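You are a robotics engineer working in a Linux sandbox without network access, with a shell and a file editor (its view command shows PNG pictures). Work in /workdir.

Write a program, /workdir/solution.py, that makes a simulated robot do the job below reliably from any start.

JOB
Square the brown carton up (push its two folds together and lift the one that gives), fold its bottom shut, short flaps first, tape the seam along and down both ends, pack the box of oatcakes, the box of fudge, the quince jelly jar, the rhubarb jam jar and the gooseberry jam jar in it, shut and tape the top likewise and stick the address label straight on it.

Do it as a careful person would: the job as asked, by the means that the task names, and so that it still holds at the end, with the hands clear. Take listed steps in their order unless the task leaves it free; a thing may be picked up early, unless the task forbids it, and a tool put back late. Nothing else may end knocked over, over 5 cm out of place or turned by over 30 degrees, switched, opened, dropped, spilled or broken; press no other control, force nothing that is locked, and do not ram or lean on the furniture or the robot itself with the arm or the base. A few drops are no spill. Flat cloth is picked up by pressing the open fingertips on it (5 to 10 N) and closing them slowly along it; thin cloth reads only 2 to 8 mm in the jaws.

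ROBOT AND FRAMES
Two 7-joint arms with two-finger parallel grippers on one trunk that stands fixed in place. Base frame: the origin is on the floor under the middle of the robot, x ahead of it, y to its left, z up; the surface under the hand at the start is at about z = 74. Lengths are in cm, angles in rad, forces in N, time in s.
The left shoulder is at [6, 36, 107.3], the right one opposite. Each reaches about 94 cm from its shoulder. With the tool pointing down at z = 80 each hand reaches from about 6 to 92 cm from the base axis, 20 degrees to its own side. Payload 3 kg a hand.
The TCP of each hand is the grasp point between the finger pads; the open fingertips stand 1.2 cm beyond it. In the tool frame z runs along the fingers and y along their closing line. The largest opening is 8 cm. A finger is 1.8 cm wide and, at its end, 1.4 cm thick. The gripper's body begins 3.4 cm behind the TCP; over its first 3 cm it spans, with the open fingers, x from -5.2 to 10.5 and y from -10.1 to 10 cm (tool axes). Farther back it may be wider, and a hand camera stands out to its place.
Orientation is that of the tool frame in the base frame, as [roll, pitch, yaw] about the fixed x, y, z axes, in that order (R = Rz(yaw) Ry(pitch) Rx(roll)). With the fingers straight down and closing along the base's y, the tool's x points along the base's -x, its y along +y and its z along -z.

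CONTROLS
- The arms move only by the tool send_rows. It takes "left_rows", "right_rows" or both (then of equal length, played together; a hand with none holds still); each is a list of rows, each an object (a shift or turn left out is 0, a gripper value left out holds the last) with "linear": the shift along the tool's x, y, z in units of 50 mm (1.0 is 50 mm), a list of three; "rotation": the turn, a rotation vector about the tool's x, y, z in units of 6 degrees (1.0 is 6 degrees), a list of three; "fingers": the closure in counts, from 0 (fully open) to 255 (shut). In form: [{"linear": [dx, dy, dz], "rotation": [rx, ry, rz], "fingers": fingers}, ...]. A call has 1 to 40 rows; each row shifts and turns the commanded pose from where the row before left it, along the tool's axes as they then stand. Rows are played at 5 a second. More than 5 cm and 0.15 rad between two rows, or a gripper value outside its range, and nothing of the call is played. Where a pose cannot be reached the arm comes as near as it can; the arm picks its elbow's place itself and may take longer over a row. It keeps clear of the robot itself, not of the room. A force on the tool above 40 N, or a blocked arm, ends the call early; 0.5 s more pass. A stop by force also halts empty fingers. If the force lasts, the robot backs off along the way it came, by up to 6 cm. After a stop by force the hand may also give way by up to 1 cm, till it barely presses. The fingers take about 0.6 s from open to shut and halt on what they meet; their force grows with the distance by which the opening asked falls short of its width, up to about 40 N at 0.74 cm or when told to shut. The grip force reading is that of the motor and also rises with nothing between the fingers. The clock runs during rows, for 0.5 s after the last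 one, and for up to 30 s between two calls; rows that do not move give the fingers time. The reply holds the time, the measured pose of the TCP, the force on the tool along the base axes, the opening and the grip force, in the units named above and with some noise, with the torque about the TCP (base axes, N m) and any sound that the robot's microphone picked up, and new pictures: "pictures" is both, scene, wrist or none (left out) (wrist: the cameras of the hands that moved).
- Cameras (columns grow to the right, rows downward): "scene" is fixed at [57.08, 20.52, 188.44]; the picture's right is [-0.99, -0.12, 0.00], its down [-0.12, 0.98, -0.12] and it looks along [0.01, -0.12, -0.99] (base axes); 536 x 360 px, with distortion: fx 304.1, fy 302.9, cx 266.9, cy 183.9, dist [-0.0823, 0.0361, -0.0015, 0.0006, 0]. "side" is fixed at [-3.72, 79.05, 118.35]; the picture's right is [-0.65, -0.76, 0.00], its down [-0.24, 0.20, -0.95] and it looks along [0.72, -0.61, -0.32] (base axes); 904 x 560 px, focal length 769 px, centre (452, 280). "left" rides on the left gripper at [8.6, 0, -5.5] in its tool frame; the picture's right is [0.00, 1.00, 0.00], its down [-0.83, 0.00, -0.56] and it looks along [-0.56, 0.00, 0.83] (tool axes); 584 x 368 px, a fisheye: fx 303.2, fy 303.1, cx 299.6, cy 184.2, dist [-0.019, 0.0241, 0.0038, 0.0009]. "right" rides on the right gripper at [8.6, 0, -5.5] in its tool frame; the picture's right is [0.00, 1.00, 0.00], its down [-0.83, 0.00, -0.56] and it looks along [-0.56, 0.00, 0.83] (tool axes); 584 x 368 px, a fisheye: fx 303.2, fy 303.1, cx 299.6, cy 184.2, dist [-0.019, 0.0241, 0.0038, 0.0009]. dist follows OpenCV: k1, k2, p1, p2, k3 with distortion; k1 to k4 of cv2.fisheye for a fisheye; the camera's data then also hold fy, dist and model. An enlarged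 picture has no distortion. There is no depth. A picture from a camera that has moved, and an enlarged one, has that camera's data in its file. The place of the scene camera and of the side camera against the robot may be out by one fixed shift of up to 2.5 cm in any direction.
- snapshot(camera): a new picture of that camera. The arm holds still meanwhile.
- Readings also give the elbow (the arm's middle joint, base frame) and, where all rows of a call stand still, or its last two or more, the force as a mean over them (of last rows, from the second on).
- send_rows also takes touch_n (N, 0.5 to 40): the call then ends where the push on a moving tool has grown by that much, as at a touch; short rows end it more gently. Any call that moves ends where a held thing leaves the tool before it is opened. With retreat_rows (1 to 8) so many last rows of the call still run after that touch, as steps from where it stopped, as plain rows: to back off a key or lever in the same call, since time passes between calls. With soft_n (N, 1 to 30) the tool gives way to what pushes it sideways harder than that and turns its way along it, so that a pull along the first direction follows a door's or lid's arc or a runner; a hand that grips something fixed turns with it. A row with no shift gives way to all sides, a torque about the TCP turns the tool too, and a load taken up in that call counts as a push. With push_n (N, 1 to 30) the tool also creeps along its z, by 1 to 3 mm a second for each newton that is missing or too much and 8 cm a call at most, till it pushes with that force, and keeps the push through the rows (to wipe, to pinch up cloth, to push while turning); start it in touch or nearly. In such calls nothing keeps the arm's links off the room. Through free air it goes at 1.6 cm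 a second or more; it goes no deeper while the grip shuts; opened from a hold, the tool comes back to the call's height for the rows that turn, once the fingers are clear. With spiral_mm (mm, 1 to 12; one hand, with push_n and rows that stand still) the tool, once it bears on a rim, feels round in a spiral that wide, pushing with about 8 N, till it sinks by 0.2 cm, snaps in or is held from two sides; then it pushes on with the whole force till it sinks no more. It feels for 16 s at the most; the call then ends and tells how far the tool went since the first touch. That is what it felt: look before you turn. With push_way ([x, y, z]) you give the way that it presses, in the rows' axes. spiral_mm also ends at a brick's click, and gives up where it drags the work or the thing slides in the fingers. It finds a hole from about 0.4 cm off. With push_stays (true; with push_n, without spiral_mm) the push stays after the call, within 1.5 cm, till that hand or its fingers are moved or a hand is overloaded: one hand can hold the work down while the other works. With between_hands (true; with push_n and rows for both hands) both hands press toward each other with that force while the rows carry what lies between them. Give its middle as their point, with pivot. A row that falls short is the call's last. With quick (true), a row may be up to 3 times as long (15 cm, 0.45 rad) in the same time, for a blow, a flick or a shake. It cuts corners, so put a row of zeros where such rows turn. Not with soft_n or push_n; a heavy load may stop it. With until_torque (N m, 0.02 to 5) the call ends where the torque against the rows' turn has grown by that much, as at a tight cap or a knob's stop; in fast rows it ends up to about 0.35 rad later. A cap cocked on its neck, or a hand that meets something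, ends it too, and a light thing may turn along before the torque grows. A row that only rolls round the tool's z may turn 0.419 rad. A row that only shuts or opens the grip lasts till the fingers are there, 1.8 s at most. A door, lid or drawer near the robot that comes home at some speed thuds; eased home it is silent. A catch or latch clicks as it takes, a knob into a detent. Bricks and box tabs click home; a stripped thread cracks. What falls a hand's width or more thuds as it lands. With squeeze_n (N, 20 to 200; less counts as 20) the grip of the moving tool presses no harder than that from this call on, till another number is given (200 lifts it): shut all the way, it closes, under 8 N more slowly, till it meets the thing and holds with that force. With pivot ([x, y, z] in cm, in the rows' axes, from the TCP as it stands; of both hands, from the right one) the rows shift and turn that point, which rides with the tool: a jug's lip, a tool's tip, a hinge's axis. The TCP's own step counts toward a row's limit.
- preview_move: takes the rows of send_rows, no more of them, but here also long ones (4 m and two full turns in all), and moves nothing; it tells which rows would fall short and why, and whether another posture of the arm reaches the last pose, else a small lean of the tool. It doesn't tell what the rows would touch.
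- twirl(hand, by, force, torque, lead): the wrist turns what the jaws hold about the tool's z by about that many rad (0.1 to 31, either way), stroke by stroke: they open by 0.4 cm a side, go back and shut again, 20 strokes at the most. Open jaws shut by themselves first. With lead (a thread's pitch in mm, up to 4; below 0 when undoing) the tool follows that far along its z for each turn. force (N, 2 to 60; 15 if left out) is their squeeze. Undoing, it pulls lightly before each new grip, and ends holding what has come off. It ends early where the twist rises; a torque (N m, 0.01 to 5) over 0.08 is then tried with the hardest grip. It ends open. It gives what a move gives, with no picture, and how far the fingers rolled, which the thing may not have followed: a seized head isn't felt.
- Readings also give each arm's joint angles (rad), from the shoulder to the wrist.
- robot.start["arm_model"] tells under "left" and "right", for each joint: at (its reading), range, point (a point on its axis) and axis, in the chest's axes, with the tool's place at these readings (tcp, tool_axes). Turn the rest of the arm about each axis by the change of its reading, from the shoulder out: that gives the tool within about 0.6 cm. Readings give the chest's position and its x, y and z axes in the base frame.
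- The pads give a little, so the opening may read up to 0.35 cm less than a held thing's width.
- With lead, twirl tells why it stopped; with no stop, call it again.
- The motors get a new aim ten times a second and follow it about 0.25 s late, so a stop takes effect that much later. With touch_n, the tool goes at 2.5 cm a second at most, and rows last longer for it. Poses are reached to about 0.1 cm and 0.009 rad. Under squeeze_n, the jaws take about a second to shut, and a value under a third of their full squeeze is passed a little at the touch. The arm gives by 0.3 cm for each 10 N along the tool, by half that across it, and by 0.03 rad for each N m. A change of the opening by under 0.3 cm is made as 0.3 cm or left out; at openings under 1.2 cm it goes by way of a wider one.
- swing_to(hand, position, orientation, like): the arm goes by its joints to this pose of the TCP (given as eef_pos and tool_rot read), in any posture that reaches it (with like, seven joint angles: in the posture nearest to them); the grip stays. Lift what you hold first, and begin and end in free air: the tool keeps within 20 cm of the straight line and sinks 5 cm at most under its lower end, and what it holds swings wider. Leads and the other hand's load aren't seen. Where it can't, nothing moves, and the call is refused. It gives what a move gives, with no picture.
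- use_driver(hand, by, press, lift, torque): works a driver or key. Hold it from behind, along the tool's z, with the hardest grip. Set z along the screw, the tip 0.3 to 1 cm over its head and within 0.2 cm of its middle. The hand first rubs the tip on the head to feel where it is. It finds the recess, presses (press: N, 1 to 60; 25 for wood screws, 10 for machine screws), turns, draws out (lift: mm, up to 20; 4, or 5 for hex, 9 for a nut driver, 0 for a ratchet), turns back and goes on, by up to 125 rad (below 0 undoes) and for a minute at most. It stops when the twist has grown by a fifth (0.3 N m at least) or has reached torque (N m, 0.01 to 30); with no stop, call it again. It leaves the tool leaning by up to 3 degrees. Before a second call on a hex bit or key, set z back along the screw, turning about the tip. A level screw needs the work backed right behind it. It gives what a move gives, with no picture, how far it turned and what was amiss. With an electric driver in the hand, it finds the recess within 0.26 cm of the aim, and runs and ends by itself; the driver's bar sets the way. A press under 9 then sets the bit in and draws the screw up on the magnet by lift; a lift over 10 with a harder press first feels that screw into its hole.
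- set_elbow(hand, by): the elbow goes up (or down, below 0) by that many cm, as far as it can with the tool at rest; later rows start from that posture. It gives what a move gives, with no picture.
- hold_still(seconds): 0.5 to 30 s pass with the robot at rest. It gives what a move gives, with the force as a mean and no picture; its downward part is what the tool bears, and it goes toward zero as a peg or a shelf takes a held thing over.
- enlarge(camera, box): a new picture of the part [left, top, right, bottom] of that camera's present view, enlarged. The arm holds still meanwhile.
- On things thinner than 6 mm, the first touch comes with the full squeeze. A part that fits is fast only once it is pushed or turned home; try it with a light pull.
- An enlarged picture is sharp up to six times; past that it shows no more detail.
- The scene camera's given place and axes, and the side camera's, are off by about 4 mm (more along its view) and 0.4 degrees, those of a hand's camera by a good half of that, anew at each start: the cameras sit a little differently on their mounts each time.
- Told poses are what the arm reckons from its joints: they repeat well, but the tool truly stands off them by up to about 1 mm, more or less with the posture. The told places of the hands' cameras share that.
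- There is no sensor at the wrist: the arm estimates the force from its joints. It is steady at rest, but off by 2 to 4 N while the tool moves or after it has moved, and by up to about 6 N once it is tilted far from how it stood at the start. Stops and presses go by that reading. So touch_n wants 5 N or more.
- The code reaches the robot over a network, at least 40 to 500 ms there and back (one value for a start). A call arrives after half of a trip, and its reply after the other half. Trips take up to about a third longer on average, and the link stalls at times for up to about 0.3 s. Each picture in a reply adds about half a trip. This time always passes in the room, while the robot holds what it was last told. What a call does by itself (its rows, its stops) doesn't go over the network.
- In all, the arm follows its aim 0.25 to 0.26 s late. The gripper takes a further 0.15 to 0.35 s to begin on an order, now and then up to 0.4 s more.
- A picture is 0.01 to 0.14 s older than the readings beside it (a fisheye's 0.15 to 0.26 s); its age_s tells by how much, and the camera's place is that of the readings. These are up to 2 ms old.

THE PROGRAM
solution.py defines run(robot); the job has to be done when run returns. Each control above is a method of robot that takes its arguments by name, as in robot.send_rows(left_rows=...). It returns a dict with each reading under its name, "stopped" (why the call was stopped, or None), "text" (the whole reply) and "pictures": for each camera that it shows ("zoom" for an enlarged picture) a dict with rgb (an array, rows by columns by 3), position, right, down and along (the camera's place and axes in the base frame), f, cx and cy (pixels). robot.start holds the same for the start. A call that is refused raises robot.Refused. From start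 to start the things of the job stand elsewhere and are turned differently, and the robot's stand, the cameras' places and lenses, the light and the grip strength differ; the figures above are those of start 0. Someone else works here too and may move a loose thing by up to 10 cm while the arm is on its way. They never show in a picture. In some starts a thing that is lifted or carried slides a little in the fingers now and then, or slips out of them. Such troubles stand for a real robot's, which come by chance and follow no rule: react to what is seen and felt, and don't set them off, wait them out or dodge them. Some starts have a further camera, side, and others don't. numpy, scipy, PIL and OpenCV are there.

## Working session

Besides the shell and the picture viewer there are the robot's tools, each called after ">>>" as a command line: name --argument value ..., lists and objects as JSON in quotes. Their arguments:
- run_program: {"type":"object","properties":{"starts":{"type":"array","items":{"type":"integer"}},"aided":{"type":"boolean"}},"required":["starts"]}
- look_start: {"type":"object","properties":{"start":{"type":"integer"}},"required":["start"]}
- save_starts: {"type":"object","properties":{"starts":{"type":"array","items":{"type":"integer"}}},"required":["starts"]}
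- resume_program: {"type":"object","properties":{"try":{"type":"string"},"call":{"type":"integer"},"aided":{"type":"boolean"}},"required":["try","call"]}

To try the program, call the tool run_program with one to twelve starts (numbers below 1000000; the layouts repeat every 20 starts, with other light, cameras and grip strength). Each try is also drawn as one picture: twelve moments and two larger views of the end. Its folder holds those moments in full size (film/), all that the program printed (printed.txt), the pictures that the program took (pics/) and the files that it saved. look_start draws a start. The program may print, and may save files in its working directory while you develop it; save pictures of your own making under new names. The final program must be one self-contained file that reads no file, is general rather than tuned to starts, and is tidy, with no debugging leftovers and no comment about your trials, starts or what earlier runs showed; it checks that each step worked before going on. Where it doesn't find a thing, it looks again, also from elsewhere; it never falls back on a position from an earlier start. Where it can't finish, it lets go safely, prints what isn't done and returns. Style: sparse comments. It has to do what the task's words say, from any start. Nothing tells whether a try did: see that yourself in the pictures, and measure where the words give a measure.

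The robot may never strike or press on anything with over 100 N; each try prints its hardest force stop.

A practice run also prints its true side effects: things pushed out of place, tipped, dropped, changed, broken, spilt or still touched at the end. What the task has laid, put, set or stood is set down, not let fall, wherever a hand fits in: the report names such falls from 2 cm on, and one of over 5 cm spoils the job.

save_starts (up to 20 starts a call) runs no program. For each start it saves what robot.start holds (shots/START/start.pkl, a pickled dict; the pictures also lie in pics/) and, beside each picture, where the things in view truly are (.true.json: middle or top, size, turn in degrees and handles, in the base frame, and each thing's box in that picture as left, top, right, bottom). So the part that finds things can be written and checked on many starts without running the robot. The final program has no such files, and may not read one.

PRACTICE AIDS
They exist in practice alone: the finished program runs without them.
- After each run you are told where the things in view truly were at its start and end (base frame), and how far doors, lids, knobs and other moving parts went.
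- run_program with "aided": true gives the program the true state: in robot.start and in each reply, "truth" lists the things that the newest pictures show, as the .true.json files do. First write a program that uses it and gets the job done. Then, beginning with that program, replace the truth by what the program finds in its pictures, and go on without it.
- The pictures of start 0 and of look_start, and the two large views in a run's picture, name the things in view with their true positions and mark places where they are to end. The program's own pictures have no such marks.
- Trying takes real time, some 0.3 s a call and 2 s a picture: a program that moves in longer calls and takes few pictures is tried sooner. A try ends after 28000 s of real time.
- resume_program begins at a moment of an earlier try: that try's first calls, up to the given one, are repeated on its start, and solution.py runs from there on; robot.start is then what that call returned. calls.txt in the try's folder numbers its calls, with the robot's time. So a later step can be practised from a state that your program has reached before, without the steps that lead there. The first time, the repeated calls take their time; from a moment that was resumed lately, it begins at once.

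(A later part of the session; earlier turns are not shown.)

```bash
cd /workdir; ls; wc -l src/*.py dev/*.py; cat src/core.py
```

```text
dev
pics
runs
shots
solution.py
src
start0
  210 src/core.py
  559 src/job.py
  322 src/sight.py
    7 dev/build.py
   58 dev/harness.py
  299 dev/job_ctx3.py
   20 dev/kin.py
  195 dev/lib.py
   13 dev/mont.py
   16 dev/shots.py
    7 dev/truths.py
   13 dev/vis.py
 1719 total
"""Erect, tape, pack, close and label a carton with two arms. Lengths in cm, angles in degrees."""
import math

import cv2
import numpy as np
from scipy.spatial.transform import Rotation

X, Y, Z = np.eye(3)
SIDE = {"left": 1, "right": -1}
TABLE = 74.0
OPEN, SHUT = 8.0, 0.0


class Trouble(Exception):
    """A step did not work."""


class Slip(Trouble):
    """The held thing left the fingers."""


def vec(*values):
    return np.array(values, float)


def unit(v):
    return np.asarray(v, float) / np.linalg.norm(v)


def sin(angle):
    return math.sin(math.radians(angle))


def cos(angle):
    return math.cos(math.radians(angle))


def way(heading):
    return vec(cos(heading), sin(heading), 0)


def wrap(angle, period=360):
    return (angle + period / 2) % period - period / 2


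def rot(axis, angle):
    return Rotation.from_rotvec(unit(axis) * math.radians(angle)).as_matrix()


def rotvec(matrix):
    return Rotation.from_matrix(matrix).as_rotvec()


def frame(z, x):
    z = unit(z)
    x = unit(x - z * (x @ z))
    return np.column_stack([x, np.cross(z, x), z])


def leaning(out, tilt=0.0):
    """Tool axes: fingers down, camera towards `out`, the wrist leaning that way by `tilt`."""
    return frame(-Z * cos(tilt) - out * sin(tilt), out * cos(tilt) - Z * sin(tilt))


def placed(point, axes, spot, opening=None):
    """The pose that puts `spot` (tool frame) at `point`."""
    return point - axes @ spot, axes, opening


class Chain:
    """Kinematics of one arm, used to choose postures that are far from the joint limits."""

    def __init__(self, model, chest):
        self.rest = vec(*model["at"])
        self.low, self.high = np.array(model["range"]).T
        self.points = np.array(model["point"]) + chest
        self.axes = np.array([unit(a) for a in model["axis"]])
        self.tcp = vec(*model["tcp"]) + chest
        u, _, v = np.linalg.svd(np.array(model["tool_axes"]).T)
        self.tool = u @ v
        self.skew = [np.cross(np.eye(3), a) for a in self.axes]

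    def forward(self, q):
        turn, shift = np.eye(3), np.zeros(3)
        points, axes = np.empty((7, 3)), np.empty((7, 3))
        for i, (angle, k) in enumerate(zip(q - self.rest, self.skew)):
            points[i], axes[i] = turn @ self.points[i] + shift, turn @ self.axes[i]
            turn = turn @ (np.eye(3) + math.sin(angle) * k + (1 - math.cos(angle)) * k @ k)
            shift = points[i] - turn @ self.points[i]
        return turn @ self.tcp + shift, turn @ self.tool, points, axes

    def solve(self, position, axes, q):
        middle, half = (self.low + self.high) / 2, (self.high - self.low) / 2
        for i in range(60):
            p, r, points, joints = self.forward(q)
            miss = np.r_[(position - p) / 30, rotvec(axes @ r.T)]
            jacobian = np.r_[np.cross(joints, p - points).T / 30, joints.T]
            inverse = jacobian.T @ np.linalg.inv(jacobian @ jacobian.T + 1e-3 * np.eye(6))
            change = inverse @ miss
            if i < 48:
                strain = ((q - middle) / half) ** 5
                strain[2] += 0.15 * q[2]
                change -= 0.5 * (np.eye(7) - inverse @ jacobian) @ strain
            q = np.clip(q + change * min(1, 0.4 / (np.abs(change).max() + 1e-9)), self.low, self.high)
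        return 100 * np.abs(miss).max() + (((q - middle) / half) ** 6).sum() / 6 + 0.075 * q[2] ** 2, q

    def posture(self, position, axes):
        """Elbow-up joint angles for a pose."""
        wrist = position - 21 * axes[:, 2] - self.points[0]
        azimuth = math.atan2(wrist[1], wrist[0]) * np.sign(self.axes[0][2])
        seeds = [vec(azimuth, 0.2, 0, 2.2, j5, 1.0, j7) for j5, j7 in ((0, 0.5), (0, -2), (1.5, -1), (-1.5, -1))]
        return min((self.solve(position, axes, q) for q in seeds), key=lambda found: found[0])[1]


class Arms:
    """The robot's controls in terms of poses: (position, tool axes, opening or None)."""

    def __init__(self, robot, models):
        self.robot = robot
        self.state = robot.start
        self.sounds = []
        self.chains = {h: Chain(models[h], vec(*robot.start["chest position"])) for h in SIDE}
        self.aim = {h: self.pose(h) for h in SIDE}

    def pose(self, hand):
        axes = Rotation.from_euler("xyz", self.state[hand + "_tool_rot"]).as_matrix()
        return vec(*self.state[hand + "_eef_pos"]), axes

    def force(self, hand):
        return vec(*self.state[hand + "_ft_force"])

    def width(self, hand):
        return self.state[hand + "_width"]

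    def note(self, reply):
        self.state = reply
        self.sounds += [line for line in reply["text"].splitlines() if "heard" in line]
        return reply

    @staticmethod
    def trouble(reply):
        return (Slip if "left the tool" in reply["stopped"] else Trouble)(reply["stopped"])

    def rows(self, paths, step, turn):
        rows, trail = {h: [] for h in paths}, {h: [self.aim[h]] for h in paths}
        for poses in zip(*paths.values()):
            count = 1
            for hand, (position, axes, _) in zip(paths, poses):
                p, r = trail[hand][-1]
                need = max(np.linalg.norm(position - p) / step, np.linalg.norm(rotvec(r.T @ axes)) / turn)
                count = max(count, math.ceil(need - 1e-6))
            for hand, (position, axes, opening) in zip(paths, poses):
                p, r = trail[hand][-1]
                shift, twist = (position - p) / count, rotvec(r.T @ axes) / count
                for _ in range(count):
                    row = {"linear": list(r.T @ shift / 5), "rotation": list(twist / math.radians(6))}
                    if opening is not None:
                        row["fingers"] = int(round(255 * (1 - min(max(opening, 0), OPEN) / OPEN)))
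                    p, r = p + shift, r @ Rotation.from_rotvec(twist).as_matrix()
                    rows[hand].append(row)
                    trail[hand].append((p, r))
        return rows, trail

    def move(self, paths, step=4.0, turn=0.14, **options):
        """Go straight through the poses given for each hand. True if a touch ended the move."""
        rows, trail = self.rows(paths, step, turn)
        total = len(next(iter(rows.values())))
        for first in range(0, total, 40):
            reply = self.note(self.robot.send_rows(**{h + "_rows": rows[h][first:first + 40] for h in rows}, **options))
            if reply["stopped"]:
                for hand in paths:
                    self.aim[hand] = self.pose(hand)
                if "touch_n" in options and not any(w in reply["stopped"] for w in ("passed its limit", "left the tool")):
                    return True
                raise self.trouble(reply)
            for hand in paths:
                self.aim[hand] = trail[hand][min(first + 40, total)]
                (p, r), (aimed, axes) = self.pose(hand), self.aim[hand]
                if np.linalg.norm(p - aimed) > 2.2 or np.linalg.norm(rotvec(r.T @ axes)) > 0.15:
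                    self.aim[hand] = p, r
                    raise Trouble(f"the {hand} hand did not get where it was sent")
        return False

    def go(self, hand, *poses, **options):
        return self.move({hand: poses}, **options)

    def shifted(self, hand, shift, opening=None):
        return self.aim[hand][0] + shift, self.aim[hand][1], opening

    def grip(self, hand, opening, **options):
        self.go(hand, *[self.shifted(hand, 0, opening)] * 2, **options)
        return self.width(hand)

    def swing(self, hand, pose):
        """A move through free air that also resets the arm's posture; by rows where the arm finds no such way."""
        position, axes = pose[:2]
        target = {"position": list(position), "orientation": list(Rotation.from_matrix(axes).as_euler("xyz")),
                  "like": list(self.chains[hand].posture(position, axes))}
        for share in (0.25, 0.35, 0.5, 1):
            try:
                reply = self.note(self.robot.swing_to(hand=hand, **target))
            except self.robot.Refused:
                p, r = self.aim[hand]
                turn = Rotation.from_rotvec(rotvec(r.T @ axes) * share).as_matrix()
                self.go(hand, (p + (position - p) * share, r @ turn, None))
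                continue
            self.aim[hand] = self.pose(hand)
            if reply["stopped"]:
                raise self.trouble(reply)
            return
```

```bash
cd /workdir; cat src/job.py
```

```text
# Points of the hand, in the tool frame.
TIP = vec(0, 0, 1.2)
BLOCK = vec(-5.25, 0, -4.6)
FINGER = 0.9

# Height of the long flaps' hinges when the carton stands bottom up, and upright.
BOTTOM_UP, UPRIGHT = 90.7, 83.8

# The tape gun's grip and roller, about the middle of its roll on the table.
GUN_GRIP = vec(-7.7, -2.6, 4.25)
GUN_ROLLER = vec(10.45, -6.1, 2.9)


def rectangle(x0, x1, y0, y1):
    """Points along its sides."""
    return np.array([(x, y, 0) for x in np.linspace(x0, x1, int((x1 - x0) / 2) + 2)
                     for y in np.linspace(y0, y1, int((y1 - y0) / 2) + 2) if x in (x0, x1) or y in (y0, y1)])


class Job:
    def __init__(self, robot, models):
        self.arms = Arms(robot, models)
        self.centre, self.heading, self.corner = np.zeros(3), 0.0, 2.0
        self.cast, self.mount = {}, {h: np.zeros(3) for h in SIDE}
        self.items = the_items()
        self.gun = self.gun_home = self.label = None

    # The carton's frame: x along the seam away from the robot, y to the left, z as in the base.

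    @property
    def along(self):
        return way(self.heading)

    @property
    def left(self):
        return way(self.heading + 90)

    def at(self, x, y, z):
        return self.centre + self.along * x + self.left * y + Z * z

    def out(self, hand):
        return self.left * SIDE[hand]

    def ready(self, *hands, side=13.0, height=114.0, tilt=12.0):
        """Rise, and take up a fresh posture from which the camera sees the carton."""
        arms = self.arms
        low = [h for h in hands if arms.aim[h][0][2] < 105]
        if low:
            arms.move({h: [arms.shifted(h, Z * (106 - arms.aim[h][0][2]))] for h in low})
        for hand in hands:
            arms.swing(hand, (self.at(0, side * SIDE[hand], height), leaning(self.out(hand), tilt)))

    def both(self, pose, values, **options):
        return self.arms.move({h: [pose(h, *np.atleast_1d(v)) for v in values] for h in SIDE}, **options)

    # Looking.

    def look(self, *hands, fingers=False):
        views = []
        for hand in hands:
            picture = dict(self.arms.robot.snapshot(camera=hand)["pictures"][hand])
            picture["position"] = vec(*picture["position"]) + self.arms.pose(hand)[1] @ self.mount[hand]
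            if hand not in self.cast:
                self.cast[hand] = table_cast(picture)
            views.append(View(picture, self.cast[hand], fingers))
        return views

    def survey(self):
        arms = self.arms

        def lookout(hand, x, y):
            return vec(x, y * SIDE[hand], 118), leaning(-X, -15), OPEN
        arms.move({h: [arms.shifted(h, Z * 8 - X * 2, OPEN)] for h in SIDE})
        for hand in ("right", "left"):
            arms.swing(hand, lookout(hand, 42, 24))
        self.edge = table_edge(self.look(*SIDE))
        for x, y in ((19, 24), (14, 34), (25, 18)):
            arms.move({h: [lookout(h, self.edge + x, y)] for h in SIDE})
            views = self.look(*SIDE)
            on_table = (MAP[..., 0] > self.edge) & (MAP[..., 0] < self.edge + 55)
            flat = find_flat(views, on_table)
            if flat is None:
                continue
            left = MAP[..., 1] > flat.values[1]
            gun, label = find_gun(views[1:], on_table & ~left), find_label(views[1:], on_table & ~left)
            items = [item.find(views[:1], on_table & left) for item in self.items]
            if gun and label and all(items):
                break
        else:
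            raise Trouble("not all things were found")
        self.place_carton(flat.values)
        self.gun, self.label = gun.values, label.values
        for item, found in zip(self.items, items):
            item.pose = found.values[:3]
        taken, tall = occupied(views, self.edge, flat.shape(*flat.values))
        tall |= footprint(join(posed(block((-5.7, -6, 0), (8.5, 6, 0)), *self.label), *[posed(i.shape(2.4), *i.pose) for i in self.items]))
        self.to_any, self.to_tall = distances(taken | tall), distances(tall)
        self.to_roll = distances(tall | footprint(posed(drum(5.4, 0, 0), *self.gun)))

    def calibrate(self):
        """Two looks from opposite sides show how far each hand's camera sits off its told place."""
        jar = min((i for i in self.items if not i.length), key=lambda i: i.pose[0])
        things = {"left": (jar.pose, 60, jar.find), "right": (self.gun, 175, find_gun)}
        seen = {h: [] for h in SIDE}
        for turn in (0, 180):
            for hand, (pose, heading, find) in things.items():
                self.arms.swing(hand, (vec(*pose[:2], 104), leaning(way(heading + turn))))
                seen[hand].append(find(self.look(hand), within(pose, 4)))
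        for hand, (first, second) in seen.items():
            if first and second and np.linalg.norm((second.values - first.values)[:2]) < 1.8:
                self.mount[hand] = leaning(way(things[hand][1])).T @ vec(*(second.values - first.values)[:2] / 2, 0)

    def place_carton(self, values):
        self.centre, self.heading = vec(*values[:2], 0), values[2]

    def fit_carton(self, views, shape, more, steps, reach=0):
        shifts = np.arange(-reach, reach + 1, 3)
        guesses = [(self.centre[0] + dx, self.centre[1] + dy, self.heading + turn, *more)
                   for dx in shifts for dy in shifts for turn in ((-24, -12, 0, 12, 24) if reach else (0,))]
        return Fit(views, View.card, lambda x, y, heading, *rest: posed(shape(*rest), x, y, heading),
                   guesses, (1, 1, 4, *steps), (0, 8, 4, 2) if reach else (10, 4, 2))

    def see(self, shape, more=(), steps=(), hands=tuple(SIDE)):
        """Find the carton in the given shape and return the shape's own values."""
        views = self.look(*hands)
        for reach in (0, 12):
            found = self.fit_carton(views, shape, more, steps, reach)
            if found.bare < 0.02:
                self.place_carton(found.values)
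                return found.values[3:]
        raise Trouble("the carton is not as it should be")

    def see_lying(self):
        self.corner, = self.see(lying_shape, [self.corner], [4])

    def see_standing(self, level, short, long, hands=tuple(SIDE)):
        """Takes the expected angles of the upper flaps and returns those seen: far, left, near, right."""
        def shape(corner, *flaps):
            return carton_shape(corner, flaps, STRAIGHT if level == BOTTOM_UP else CLOSED) + Z * (level - 4.8)
        self.corner, *flaps = self.see(shape, [self.corner, short, long, short, long], [3, 12, 6, 12, 6], hands)
        return flaps

    # Squaring up.

    def room_to_square(self):
        """The nearest pose of the flat carton that leaves room for both hands beside its folds."""
        carton = rectangle(-11.8, 11.8, -17, 17)
        parts = [(self.to_any, np.r_[carton, rectangle(-4, 4, -19.5, 19.5)]),
                 (self.to_tall, np.r_[rectangle(-12, 12, 17, 25), rectangle(-2.5, 2.5, 17, 32)]),
                 (self.to_roll, np.r_[rectangle(-10.4, 10.4, -22, -17), rectangle(-2.5, 2.5, -30, -17)])]
        shifts = np.array([(x, y, 0) for x in range(-20, 9) for y in range(-15, 16)], float)
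        spots = self.centre + shifts
        plans = []
        for heading in [*range(-30, 6, 5), min(max(self.heading, -30), 5)]:
            turn = heading - self.heading
            room = [lookup(layer, spots[:, None] + posed(points, 0, 0, heading)).min(1) for layer, points in parts]
            room += [lookup(self.to_any, self.centre + shifts[:, None] * t + posed(carton, 0, 0, self.heading + turn * t)).min(1) + 1.5
                     for t in (0.3, 0.65)]
            room.append(spots[:, 0] + posed(rectangle(-4.8, 4.8, -3, 17), 0, 0, heading)[:, 0].min() - self.edge - 1)
            reach = np.maximum(np.abs(spots[:, 0] - 7 * sin(heading) - 50) - 12, 0)
            merit = np.minimum(np.min(room, 0), 2.4) - 0.2 * reach - 0.02 * np.linalg.norm(shifts, axis=1) - 0.01 * abs(heading + 5)
            plans.append((merit.max(), *spots[merit.argmax(), :2], heading))
        return vec(*max(plans)[1:])

    def slide_flat(self, target):
        start = vec(*self.centre[:2], self.heading)

        def press(hand, share, height):
            pose = start + (target - start) * share
            out = way(pose[2] + 90 * SIDE[hand])
            return placed(vec(*pose[:2], TABLE + 1.1 - 0.13 * SIDE[hand] + height) + out * 7, leaning(out), TIP, OPEN)
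        self.both(press, [(0, 12), (0, 1)])
        self.both(press, [(0, -0.25)], step=0.5)
        self.both(press, [(t, -0.25) for t in np.linspace(0, 1, 7)], step=0.8, turn=0.05)
        self.both(press, [(1, 1), (1, 12)])
        self.place_carton(target)

    def push_folds(self):
        """The left fold is held while the right one is pushed towards it and lifted, and then bent over to stay."""
        arms = self.arms
        base = self.centre + self.left * 7 * cos(self.corner)

        def finger(hand, y, z, tilt):
            return placed(base + self.left * y + Z * (TABLE + z), leaning(self.out(hand), tilt), TIP - X * FINGER, 4.9)

        def push(hand, angle, clear=0, rise=0):
            if hand == "left":
                return finger(hand, 10 + clear - np.interp(angle, [8, 30, 70], [0.7, 0.5, 0.2]),
                              np.interp(angle, [15, 60], [0.3, 0.9]) + rise, np.interp(angle, [15, 60], [7, 28]))
            radius = 14 - np.interp(angle, [8, 30, 71, 85, 90, 120], [0.7, 0.5, 0.5, 0.9, 0.8, 0.1])
            return finger(hand, -10 - radius * cos(angle) - clear, np.interp(angle, [90, 120], [0.38, 0.58]) + radius * sin(angle) + rise, 7)
        start = max(self.corner, 2)
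        self.both(push, [(start, 2, 14), (start, 2, 1.5)])
        self.both(push, [(start, 2, 0), (start, 0, 0)], step=0.4)
        self.both(push, np.linspace(start, 85, 13)[1:], step=0.6)
        arms.go("left", push("left", 85, 1.2, 0.2), finger("left", 12, 12, 25), finger("left", 25, 22, 15), step=2)
        arms.go("right", *[push("right", a) for a in (94, 102, 110, 120, 130, 135)], step=0.7)
        arms.go("right", *[push("right", a, 0, 0.2) for a in (125, 110, 100)], push("right", 100, 0, 8), step=1.0)
        self.corner = 83
        self.centre = base - self.left * 7 * cos(self.corner)

    def square_up(self):
        for _ in range(6):
            flat = self.corner < 20
            self.ready(*SIDE, **(dict(side=11, height=108, tilt=-5) if flat else {}))
            self.see_lying()
            if self.corner > 76:
                return
            target = self.room_to_square()
            if self.corner < 12 and np.abs((target - (*self.centre[:2], self.heading)) * (1, 1, 0.3)).max() > 1.2:
                self.slide_flat(target)
            else:
                self.push_folds()
        raise Trouble("the carton does not open")

    def work_spot(self):
        spots = np.array([(x, y, 0) for x in np.arange(self.edge + 11.5, self.edge + 25, 0.5) for y in range(-10, 20)])
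        parts = [(self.to_any, rectangle(-11, 13.5, -9, 9)), (self.to_tall, rectangle(-12, 12, -15, 15))]
        room = np.min([lookup(layer, spots[:, None] + points).min(1) for layer, points in parts], 0)
        return spots[np.argmax(np.minimum(room, 2.5) - 0.05 * np.abs(spots[:, 0] - 54) - 0.03 * np.abs(spots[:, 1] - 6))]

    def stand_bottom_up(self):
        """Lift the open carton by a bottom flap and stand it on its top flaps."""
        arms = self.arms
        grip = vec(-9.3, -7 * cos(self.corner), 7 * sin(self.corner) + 0.17)

        def hold(middle, heading, pitch, back=0, opening=None):
            turn = rot(Z, heading) @ rot(Y, pitch)
            return middle + turn @ (grip - X * back), turn @ frame(X, -Y), opening
        middle, heading, spot = self.at(0, 0, TABLE + 0.35 + 7 * sin(self.corner)), self.heading, self.spot
        arms.swing("left", (self.at(0, 30, 114), leaning(self.left, 20)))
        arms.swing("right", hold(middle + Z * 18, heading, 35, 5))
        arms.go("right", hold(middle + Z * 8, heading, 0, 5.5, 4.2), hold(middle, heading, 0, 5.5, 4.2))
        arms.go("right", hold(middle, heading, 0, 0, 4.2), step=1.5)
        if not 0.15 < arms.grip("right", SHUT) < 0.6:
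            raise Trouble("the flap was missed")
        high = middle + Z * 8
        arms.go("right", hold(high, heading, 0), step=2)
        arms.go("right", *[hold(high + (spot + Z * 89.5 - high) * t, heading, 90 * t) for t in np.linspace(0, 1, 13)[1:]],
                *[hold(spot + Z * 89.5, h, 90) for h in np.linspace(heading, -90, 9)[1:]], hold(spot + Z * 87, -90, 90), step=2)
        arms.go("right", hold(spot + Z * 85.85, -90, 90), step=0.5)
        arms.grip("right", 4.2)
        arms.go("right", arms.shifted("right", Z * 8))
        self.centre, self.heading, self.corner = spot, 0.0, 180 - self.corner

    # Flaps. An angle is 0 when the flap stands in line with its wall and 90 when it is shut.

    @staticmethod
    def flap_axes(out, angle):
        """Directions from the hinge to the free edge, and out of the flap's outer face."""
        return Z * cos(angle) - out * sin(angle), out * cos(angle) + Z * sin(angle)

    def edge_press(self, hinge, out, angle, tilt, depth, axes=None, opening=4.2):
        """The rubber ends of the fingers bear on the free edge, which keeps the light carton from sliding."""
        up, face = self.flap_axes(out, angle)
        axes = leaning(out, tilt) if axes is None else axes
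        half = FINGER if opening else 1.4
        lateral = out * cos(tilt) - Z * sin(tilt)
        if angle + tilt <= 90:
            return placed(hinge + up * (7 - depth) + face * 0.35 - lateral * 0.17, axes, TIP, opening)
        return placed(hinge + up * (7.17 - depth - half) + face * 0.35 - lateral * half, axes, TIP, opening)

    def face_push(self, hinge, out, angle, tilt):
        up, face = self.flap_axes(out, angle)
        return placed(hinge + up * 5.6 + face * (0.35 + FINGER * abs(cos(angle + tilt))), leaning(out, tilt), TIP, 4.2)

    def crease_short_flaps(self, level):
        arms = self.arms
        axes = leaning(self.left)
        for end in (-1, 1):
            out = self.along * end
            hinge = self.at(10 * end, 2, level - 0.35)

            def press(angle, depth):
                return self.edge_press(hinge, out, angle, 0, depth, axes, SHUT)
            arms.go("left", press(0, -4), press(0, -1))
            arms.go("left", *[press(a, np.interp(a, [20, 60], [0.35, 0.1])) for a in (0, 4, 8, 14, 20, 28, 36, 45, 55, 65, 78, 90, 98, 106)], step=0.6)
            arms.go("left", *[press(a, 0) for a in (95, 80, 65, 50, 35)], (self.at(5 * end, 2, level + 12), axes, None), step=1.5)

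    def fold_long_flaps(self, level, splayed):
        """Ends with the left hand on the seam's near end, one finger on each long flap."""
        arms = self.arms
        axes = leaning(self.left)

        def fold(hand, angles):
            hinge, out = self.at(-4 * SIDE[hand], 7 * SIDE[hand], level), self.out(hand)
            if splayed:
                return [self.face_push(hinge, out, a, np.interp(a, [-60, 20], [35, 45])) for a in angles]
            return [self.edge_press(hinge, out, a, np.interp(a, [0, 37], [23, 45]), 0.45) for a in angles]

        def begin(hand, last):
            out = self.out(hand)
            if splayed:
                first = fold(hand, [-85])[0]
                arms.go(hand, (first[0] + out * 4 + Z * 10, *first[1:]), (first[0] + out * 3.5, *first[1:]))
                arms.go(hand, *fold(hand, np.linspace(-85, last, 14)), step=1.0)
            else:
                first = fold(hand, [0])[0]
                arms.go(hand, (first[0] + Z * 5, *first[1:]), (first[0] + Z * 1.4, *first[1:]))
                arms.go(hand, *fold(hand, [0, 5, 10, 15, 20, 28, 35, last]), step=0.6)

        def pin(x, y, height, heading, tilt=45):
            return self.pin(self.at(x, y, level + 0.35 + height), heading, tilt, 4.2)

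        arms.go("left", (self.at(0, 3.7, level + 12), axes, OPEN), (self.at(0, 3.7, level + 7), axes, OPEN))
        arms.go("left", (self.at(0, 3.7, level + 1.1), axes, OPEN), step=1.5)
        begin("right", 41)
        arms.go("left", (self.at(0, 3.9, level + 5), axes, OPEN), (self.at(0, 4.2, level + 9.5), axes, OPEN),
                (self.at(0, 10, level + 13), axes, 4.2), step=2)
        arms.go("right", *fold("right", [48, 55, 65, 75, 85]), pin(4, -1.7, -0.5, -90), step=0.8)
        begin("left", 52)
        arms.go("left", *fold("left", [65, 75, 82]), pin(-4, 2.3, 0.6, 90), pin(-4, 2.3, 0.6, 90, 20), step=0.8)
        arms.go("left", pin(-4.8, 0.5, 0.6, 130, 15), pin(-4.8, 0.5, -0.3, 130, 15), step=0.4, turn=0.09)
        arms.go("right", pin(4, -3, 2, -90), pin(4, -12, 12, -90), step=2)

    def pin(self, point, heading, tilt, opening):
        """The lower edges of the slanted fingertips at `point`."""
        return placed(point, leaning(way(self.heading + heading), tilt), TIP + X * FINGER, opening)

    # Tape.

    @staticmethod
    def gun_grip(pose, height=0.0, opening=None):
        return posed(GUN_GRIP, *pose, TABLE + height), leaning(-way(pose[2])), opening

    def take_gun(self):
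        arms = self.arms
        for _ in range(4):
            arms.swing("right", self.gun_grip(self.gun + (3, 0, 0), 28))
            found = find_gun(self.look("right"), within(self.gun, 20))
            if not found:
                continue
            self.gun = found.values
            if self.gun_home is None:
                self.gun_home = self.gun
            arms.go("right", self.gun_grip(self.gun, 5, 4.8))
            if not arms.go("right", self.gun_grip(self.gun, 0, 4.8), step=1.0, touch_n=10) and 1.8 < arms.grip("right", SHUT) < 2.6:
                arms.go("right", arms.shifted("right", Z * 30), step=3)
                return
            arms.grip("right", 4.8)
            arms.go("right", arms.shifted("right", Z * 26, OPEN))
        raise Trouble("the tape gun could not be taken")

    def return_gun(self):
        arms = self.arms
        arms.swing("right", self.gun_grip(self.gun_home, 30))
        arms.go("right", self.gun_grip(self.gun_home, 2))
        arms.go("right", self.gun_grip(self.gun_home, -0.5), step=0.4, touch_n=6)
        arms.grip("right", 4.8)
        arms.go("right", arms.shifted("right", Z * 26, OPEN))
        self.gun = self.gun_home

    def tape(self, level):
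        arms = self.arms
        roller = leaning(-X).T @ (GUN_ROLLER - GUN_GRIP)

        def gun(x, z, lean, y=0):
            return placed(self.at(x, y, level + 0.35 + z), rot(self.left, -lean) @ frame(self.left, Z), roller)

        def steady(height):
            return self.pin(self.at(4, 5.5, level + 0.35 + height), 90, 45, OPEN)
        arms.swing("right", gun(10, 94 - level, 10, -14))
        arms.go("right", gun(13.5, 94 - level, 10, -4), gun(13.5, 1, 10), gun(13, -4.5, 10))
        arms.go("right", gun(10.7, -4.5, 10), gun(10.7, 0, 10), gun(10.5, 0.5, 10), gun(10, 0.8, 10), gun(4.5, 0.8, 10), step=0.5)
        arms.go("left", arms.shifted("left", Z * 4), self.pin(self.at(-5, 12, level + 8), 90, 15, OPEN),
                self.pin(self.at(0, 20, level + 10), 90, 45, OPEN))
        arms.go("right", gun(0, 0.8, 12), gun(-5, 0.8, 22), gun(-9, 0.8, 38), step=0.8)
        arms.go("left", steady(4), steady(1))
        arms.go("left", steady(-0.6), step=0.4)
        arms.go("right", gun(-10.5, 0.8, 50), gun(-12.4, 0.6, 58), gun(-12.4, -1.3, 60), step=0.5)
        arms.go("right", gun(-11, -1.3, 60), gun(-11, -4.5, 60), step=0.4)
        arms.go("right", *[gun(-11.1, -4.5, lean) for lean in (55, 50, 46, 43, 40)], step=0.5)
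        arms.go("right", gun(-14, -4.5, 40), gun(-14, 4, 30), step=2)
        arms.go("left", steady(5), (steady(14)[0] + self.left * 12, *steady(0)[1:]))
        arms.go("right", gun(-4, 94 - level, 20, -6), gun(8, 94 - level, 10, -16))

    def seal(self, level):
        splayed = level == UPRIGHT
        long = -72 if splayed else 0
        self.ready(*SIDE)
        self.see_standing(level, 0, long)
        self.arms.go("right", (self.at(0, -24, 112), leaning(-self.left, 20), None))
        self.crease_short_flaps(level)
        self.ready(*SIDE)
        self.see_standing(level, 55, long)
        self.arms.go("right", (self.at(0, -24, 112), leaning(-self.left, 20), None))
        self.fold_long_flaps(level, splayed)
        self.ready("right", side=20, height=110, tilt=12)
        self.see_standing(level, 90, 90, ["right"])
        self.take_gun()
        self.tape(level)
        self.return_gun()
        self.ready(*SIDE)
        self.see_standing(level, 90, 90)

    # Turning over.

    def lay_down(self):
        """Squeeze the carton between the hands' bodies and turn its opening towards the robot."""
        def squeeze(hand, pitch, gap, height):
            point = self.at(0, 0, height) + rot(self.left, pitch + 45) @ (Z * 1.5 - self.along * 3)
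            axes = rot(self.left, pitch) @ leaning(self.out(hand), 25)
            return placed(point + self.out(hand) * (7.35 + gap), axes, BLOCK, SHUT)
        self.both(squeeze, [(-20, 5, 104), (-45, 3, 96), (-45, 2, 85.9)])
        self.both(squeeze, [(-45, -0.9, 85.9)], step=0.5)
        self.both(squeeze, [(-45, -0.9, 91.5)], step=1.5)
        self.both(squeeze, [(p, -0.9, 91.5) for p in np.linspace(-45, 45, 13)[1:]])
        self.both(squeeze, [(45, -0.9, 85.5)], step=1.5)
        self.both(squeeze, [(45, -0.9, 84.25), (45, 0.5, 84.25)], step=0.5)
        self.both(squeeze, [(45, 3, 84.25), (45, 4, 96), (10, 6, 108)])

    def stand_upright(self):
        arms, centre = self.arms, self.spot

        def hold(middle, pitch, back=0, opening=None):
            turn = rot(self.left, pitch)
            return middle + turn @ (-self.along * (10.2 + back) - self.left * 7.17), turn @ frame(self.along, Z), opening
        middle = self.at(0, 0, 84.35)
        arms.swing("right", hold(middle + Z * 20, 20, 5))
        arms.go("right", hold(middle + Z * 10, 0, 5, 4.2), hold(middle, 0, 5, 4.2))
        arms.go("right", hold(middle, 0, 0, 4.2), step=1.5)
        arms.grip("right", SHUT)
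        arms.go("right", hold(middle + Z * 5, 0), step=1.5)
        arms.go("right", *[hold(middle + Z * 5, p) for p in np.linspace(0, 90, 13)[1:]], hold(centre + Z * 81, 90), step=2)
        arms.go("right", hold(centre + Z * 78.9, 90), step=0.5)
        arms.grip("right", 4.2)
        arms.go("right", arms.shifted("right", Z * 8))
        self.centre, self.corner = centre, 180 - self.corner

    def turn_over(self):
        self.lay_down()
        self.ready(*SIDE)
        self.see(lambda: carton_shape(90, CLOSED, STRAIGHT) @ rot(Y, 90).T + Z * 84.35)
        self.arms.go("left", (self.at(0, 30, 114), leaning(self.left, 20), None))
        self.stand_upright()
        self.ready(*SIDE)
        self.see_standing(UPRIGHT, 0, 0)

    # Packing.

    def splay(self):
        """Bend both long flaps out at once, so that their forces cancel."""
        def push(hand, angle, clear=0, rise=0):
            up, face = self.flap_axes(self.out(hand), angle)
            point = self.at(0, 7 * SIDE[hand], UPRIGHT + rise) + up * 5.2 - face * (clear + FINGER * abs(cos(angle + 15)))
            return placed(point, leaning(self.out(hand), 15), TIP, SHUT)
        self.both(push, [(0, 1.2, 6), (0, 1.2, 0)])
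        self.both(push, range(0, -136, -15), step=1.0)
        self.both(push, [(-110, 0, 0), (-85, 0, 0), (-60, 0, 0), (-50, 0, 6)], step=2)

    def pick(self, item, final, pitch, offset):
        """Take an item by its top, turned as little as may be from its final heading."""
        arms = self.arms

        def hand(height, opening=None):
            middle = min(max(final, 80), 170)
            towards = middle + wrap(item.pose[2] - middle, 180) if item.length else min(max(final, 40), 200)
            return placed(vec(*item.pose[:2], 74.4 + item.height + height) + way(towards) * offset, leaning(way(towards), pitch), TIP, opening)
        for _ in range(4):
            arms.swing("left", hand(20))
            arms.grip("left", OPEN, squeeze_n=200)
            found = item.find(self.look("left"), within(item.pose, 15))
            if not found:
                continue
            item.pose = found.values[:3]
            arms.go("left", hand(5))
            found = item.find(self.look("left"), within(item.pose, 3))
            if not found:
                arms.go("left", hand(20))
                continue
            item.pose = found.values[:3]
            arms.go("left", hand(1.5, 6.2), step=2)
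            if not arms.go("left", hand(-2), step=1.0, touch_n=8) and 3.6 < arms.grip("left", SHUT, squeeze_n=20) < 4.9:
                return
            arms.grip("left", 6.2)
            arms.go("left", hand(20))
        raise Trouble(f"the {item.name} could not be taken")

    def put_in(self, item, x, y, heading, pitch=0.0, offset=0.0):
        """The camera ends up towards `heading` of the carton's frame."""
        arms = self.arms

        def hand(y, z, opening=None):
            towards = way(self.heading + heading)
            return placed(self.at(x, y, z) + towards * offset, leaning(towards, pitch), TIP, opening)
        self.pick(item, self.heading + heading, pitch, offset)
        arms.go("left", arms.shifted("left", Z * 19), step=3)
        self.see_standing(UPRIGHT, 0, -72, ["right"])
        arms.go("left", hand(y, 97.5), step=3)
        arms.go("left", hand(y, 83), step=2.5)
        arms.go("left", hand(y, 72.7 + item.height + 0.02 * abs(pitch)), step=0.8)
        arms.grip("left", 4.6)
        arms.go("left", hand(y, 82), step=1.5)
        if item.length:
            arms.go("left", hand(2.8, 82))
            arms.grip("left", 1.3, squeeze_n=200)
            arms.go("left", hand(2.9, 79.5), step=1.0)
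            arms.go("left", *[hand(min(2.9, 4.25 - w / 2), 79.5, w) for w in np.linspace(1.7, 5.7, 11)], step=0.5)
            arms.go("left", hand(1.6, 79.5, 4), hand(1.6, 82), step=1.5)
        arms.go("left", arms.shifted("left", Z * 19))

    def pack(self):
        self.splay()
        self.ready(*SIDE)
        self.see_standing(UPRIGHT, 0, -72)
        self.arms.go("right", (self.at(0, -27, 112), leaning(-self.left, 20), None))
        slots = [(-4.4, -2.0, 0, 0, 0.4), (5.2, -2.0, 180, 0, 1.2), (5.3, 1.8, 180, 10), (0, 1.8, 180, -8), (-5.3, 1.8, 0, 10)]
        for item, slot in zip(self.items, slots):
            self.put_in(item, *slot)

    # The label. It bends at two lines, a third of its length apart.

    @staticmethod
    def pinch(point, along, pitch, opening=None):
        """Fingers slanting down along `along`, one above the other, their tips at `point`."""
        left = np.cross(Z, along)
        return placed(point, rot(left, pitch - 90) @ leaning(-left), TIP, opening)

    def take_label(self):
        arms = self.arms
        arms.swing("right", (vec(*self.label[:2], 104), leaning(way(self.label[2] - 90))))
        found = find_label(self.look("right"), within(self.label, 15))
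        if not found:
            raise Trouble("the label was not found")
        self.label = found.values
        place, along = vec(*self.label[:2], LABEL_HEIGHT), way(self.label[2])

        def hand(x, z, opening=None, pitch=57):
            return self.pinch(place + along * x + Z * z, along, pitch, opening)
        arms.swing("right", hand(0, 22, pitch=85))
        arms.go("right", hand(-6, 5, 3.6), hand(-6, -0.3, 3.6))
        arms.go("right", hand(-3.4, -0.3, 3.6), step=0.7)
        arms.go("right", *[hand(-3.4 + 0.2 * t, -0.3 + 2.5 * t, 3.6 * (1 - t)) for t in np.linspace(0, 1, 9)[1:]])
        arms.grip("right", SHUT)
        arms.go("right", hand(-3, 6), hand(0, 14, pitch=70), step=1.2)
        arms.go("right", hand(2, 22, pitch=85))

    def stick_label(self):
        arms = self.arms
        top = UPRIGHT + 0.35

        def hand(angle, pitch, back=0, opening=None):
            bend = self.at(5.7 - 7.65 * cos(angle), -3, top + 7.65 * sin(angle))
            return self.pinch(bend + (Z * sin(pitch) - self.along * cos(pitch)) * (2.3 + back), self.along, pitch, opening)
        high = hand(68, 57)
        arms.swing("right", (high[0] + Z * 12, hand(68, 70)[1]))
        arms.go("right", (high[0] + Z * 2, *high[1:]))
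        arms.go("right", *[hand(a, np.interp(a, [5, 68], [48, 57])) for a in np.linspace(68, 5, 10)], step=0.6)
        arms.go("right", hand(-4, 48), step=0.3, touch_n=7)
        arms.go("right", *[arms.shifted("right", 0, 1.2)] * 3)
        arms.go("right", arms.shifted("right", -self.along * 2.5 + Z * 0.3), step=0.4)
        arms.go("right", arms.shifted("right", Z * 8 - self.along * 3))
        axes = leaning(-self.left)
        arms.swing("right", (self.at(0, -3, 106), axes))
        arms.go("right", placed(self.at(0, -3, top + 3), axes, TIP, SHUT))
        for opening in (SHUT, 3.6, 7.6):
            for y in (-3, -5.4, -0.6):
                arms.go("right", *[placed(self.at(0, y, top + z), axes, TIP, opening) for z in (3, 3, 1, 0.3, -0.35, -0.35, 1, 3)], step=1.5)
        arms.go("right", arms.shifted("right", Z * 15))
```

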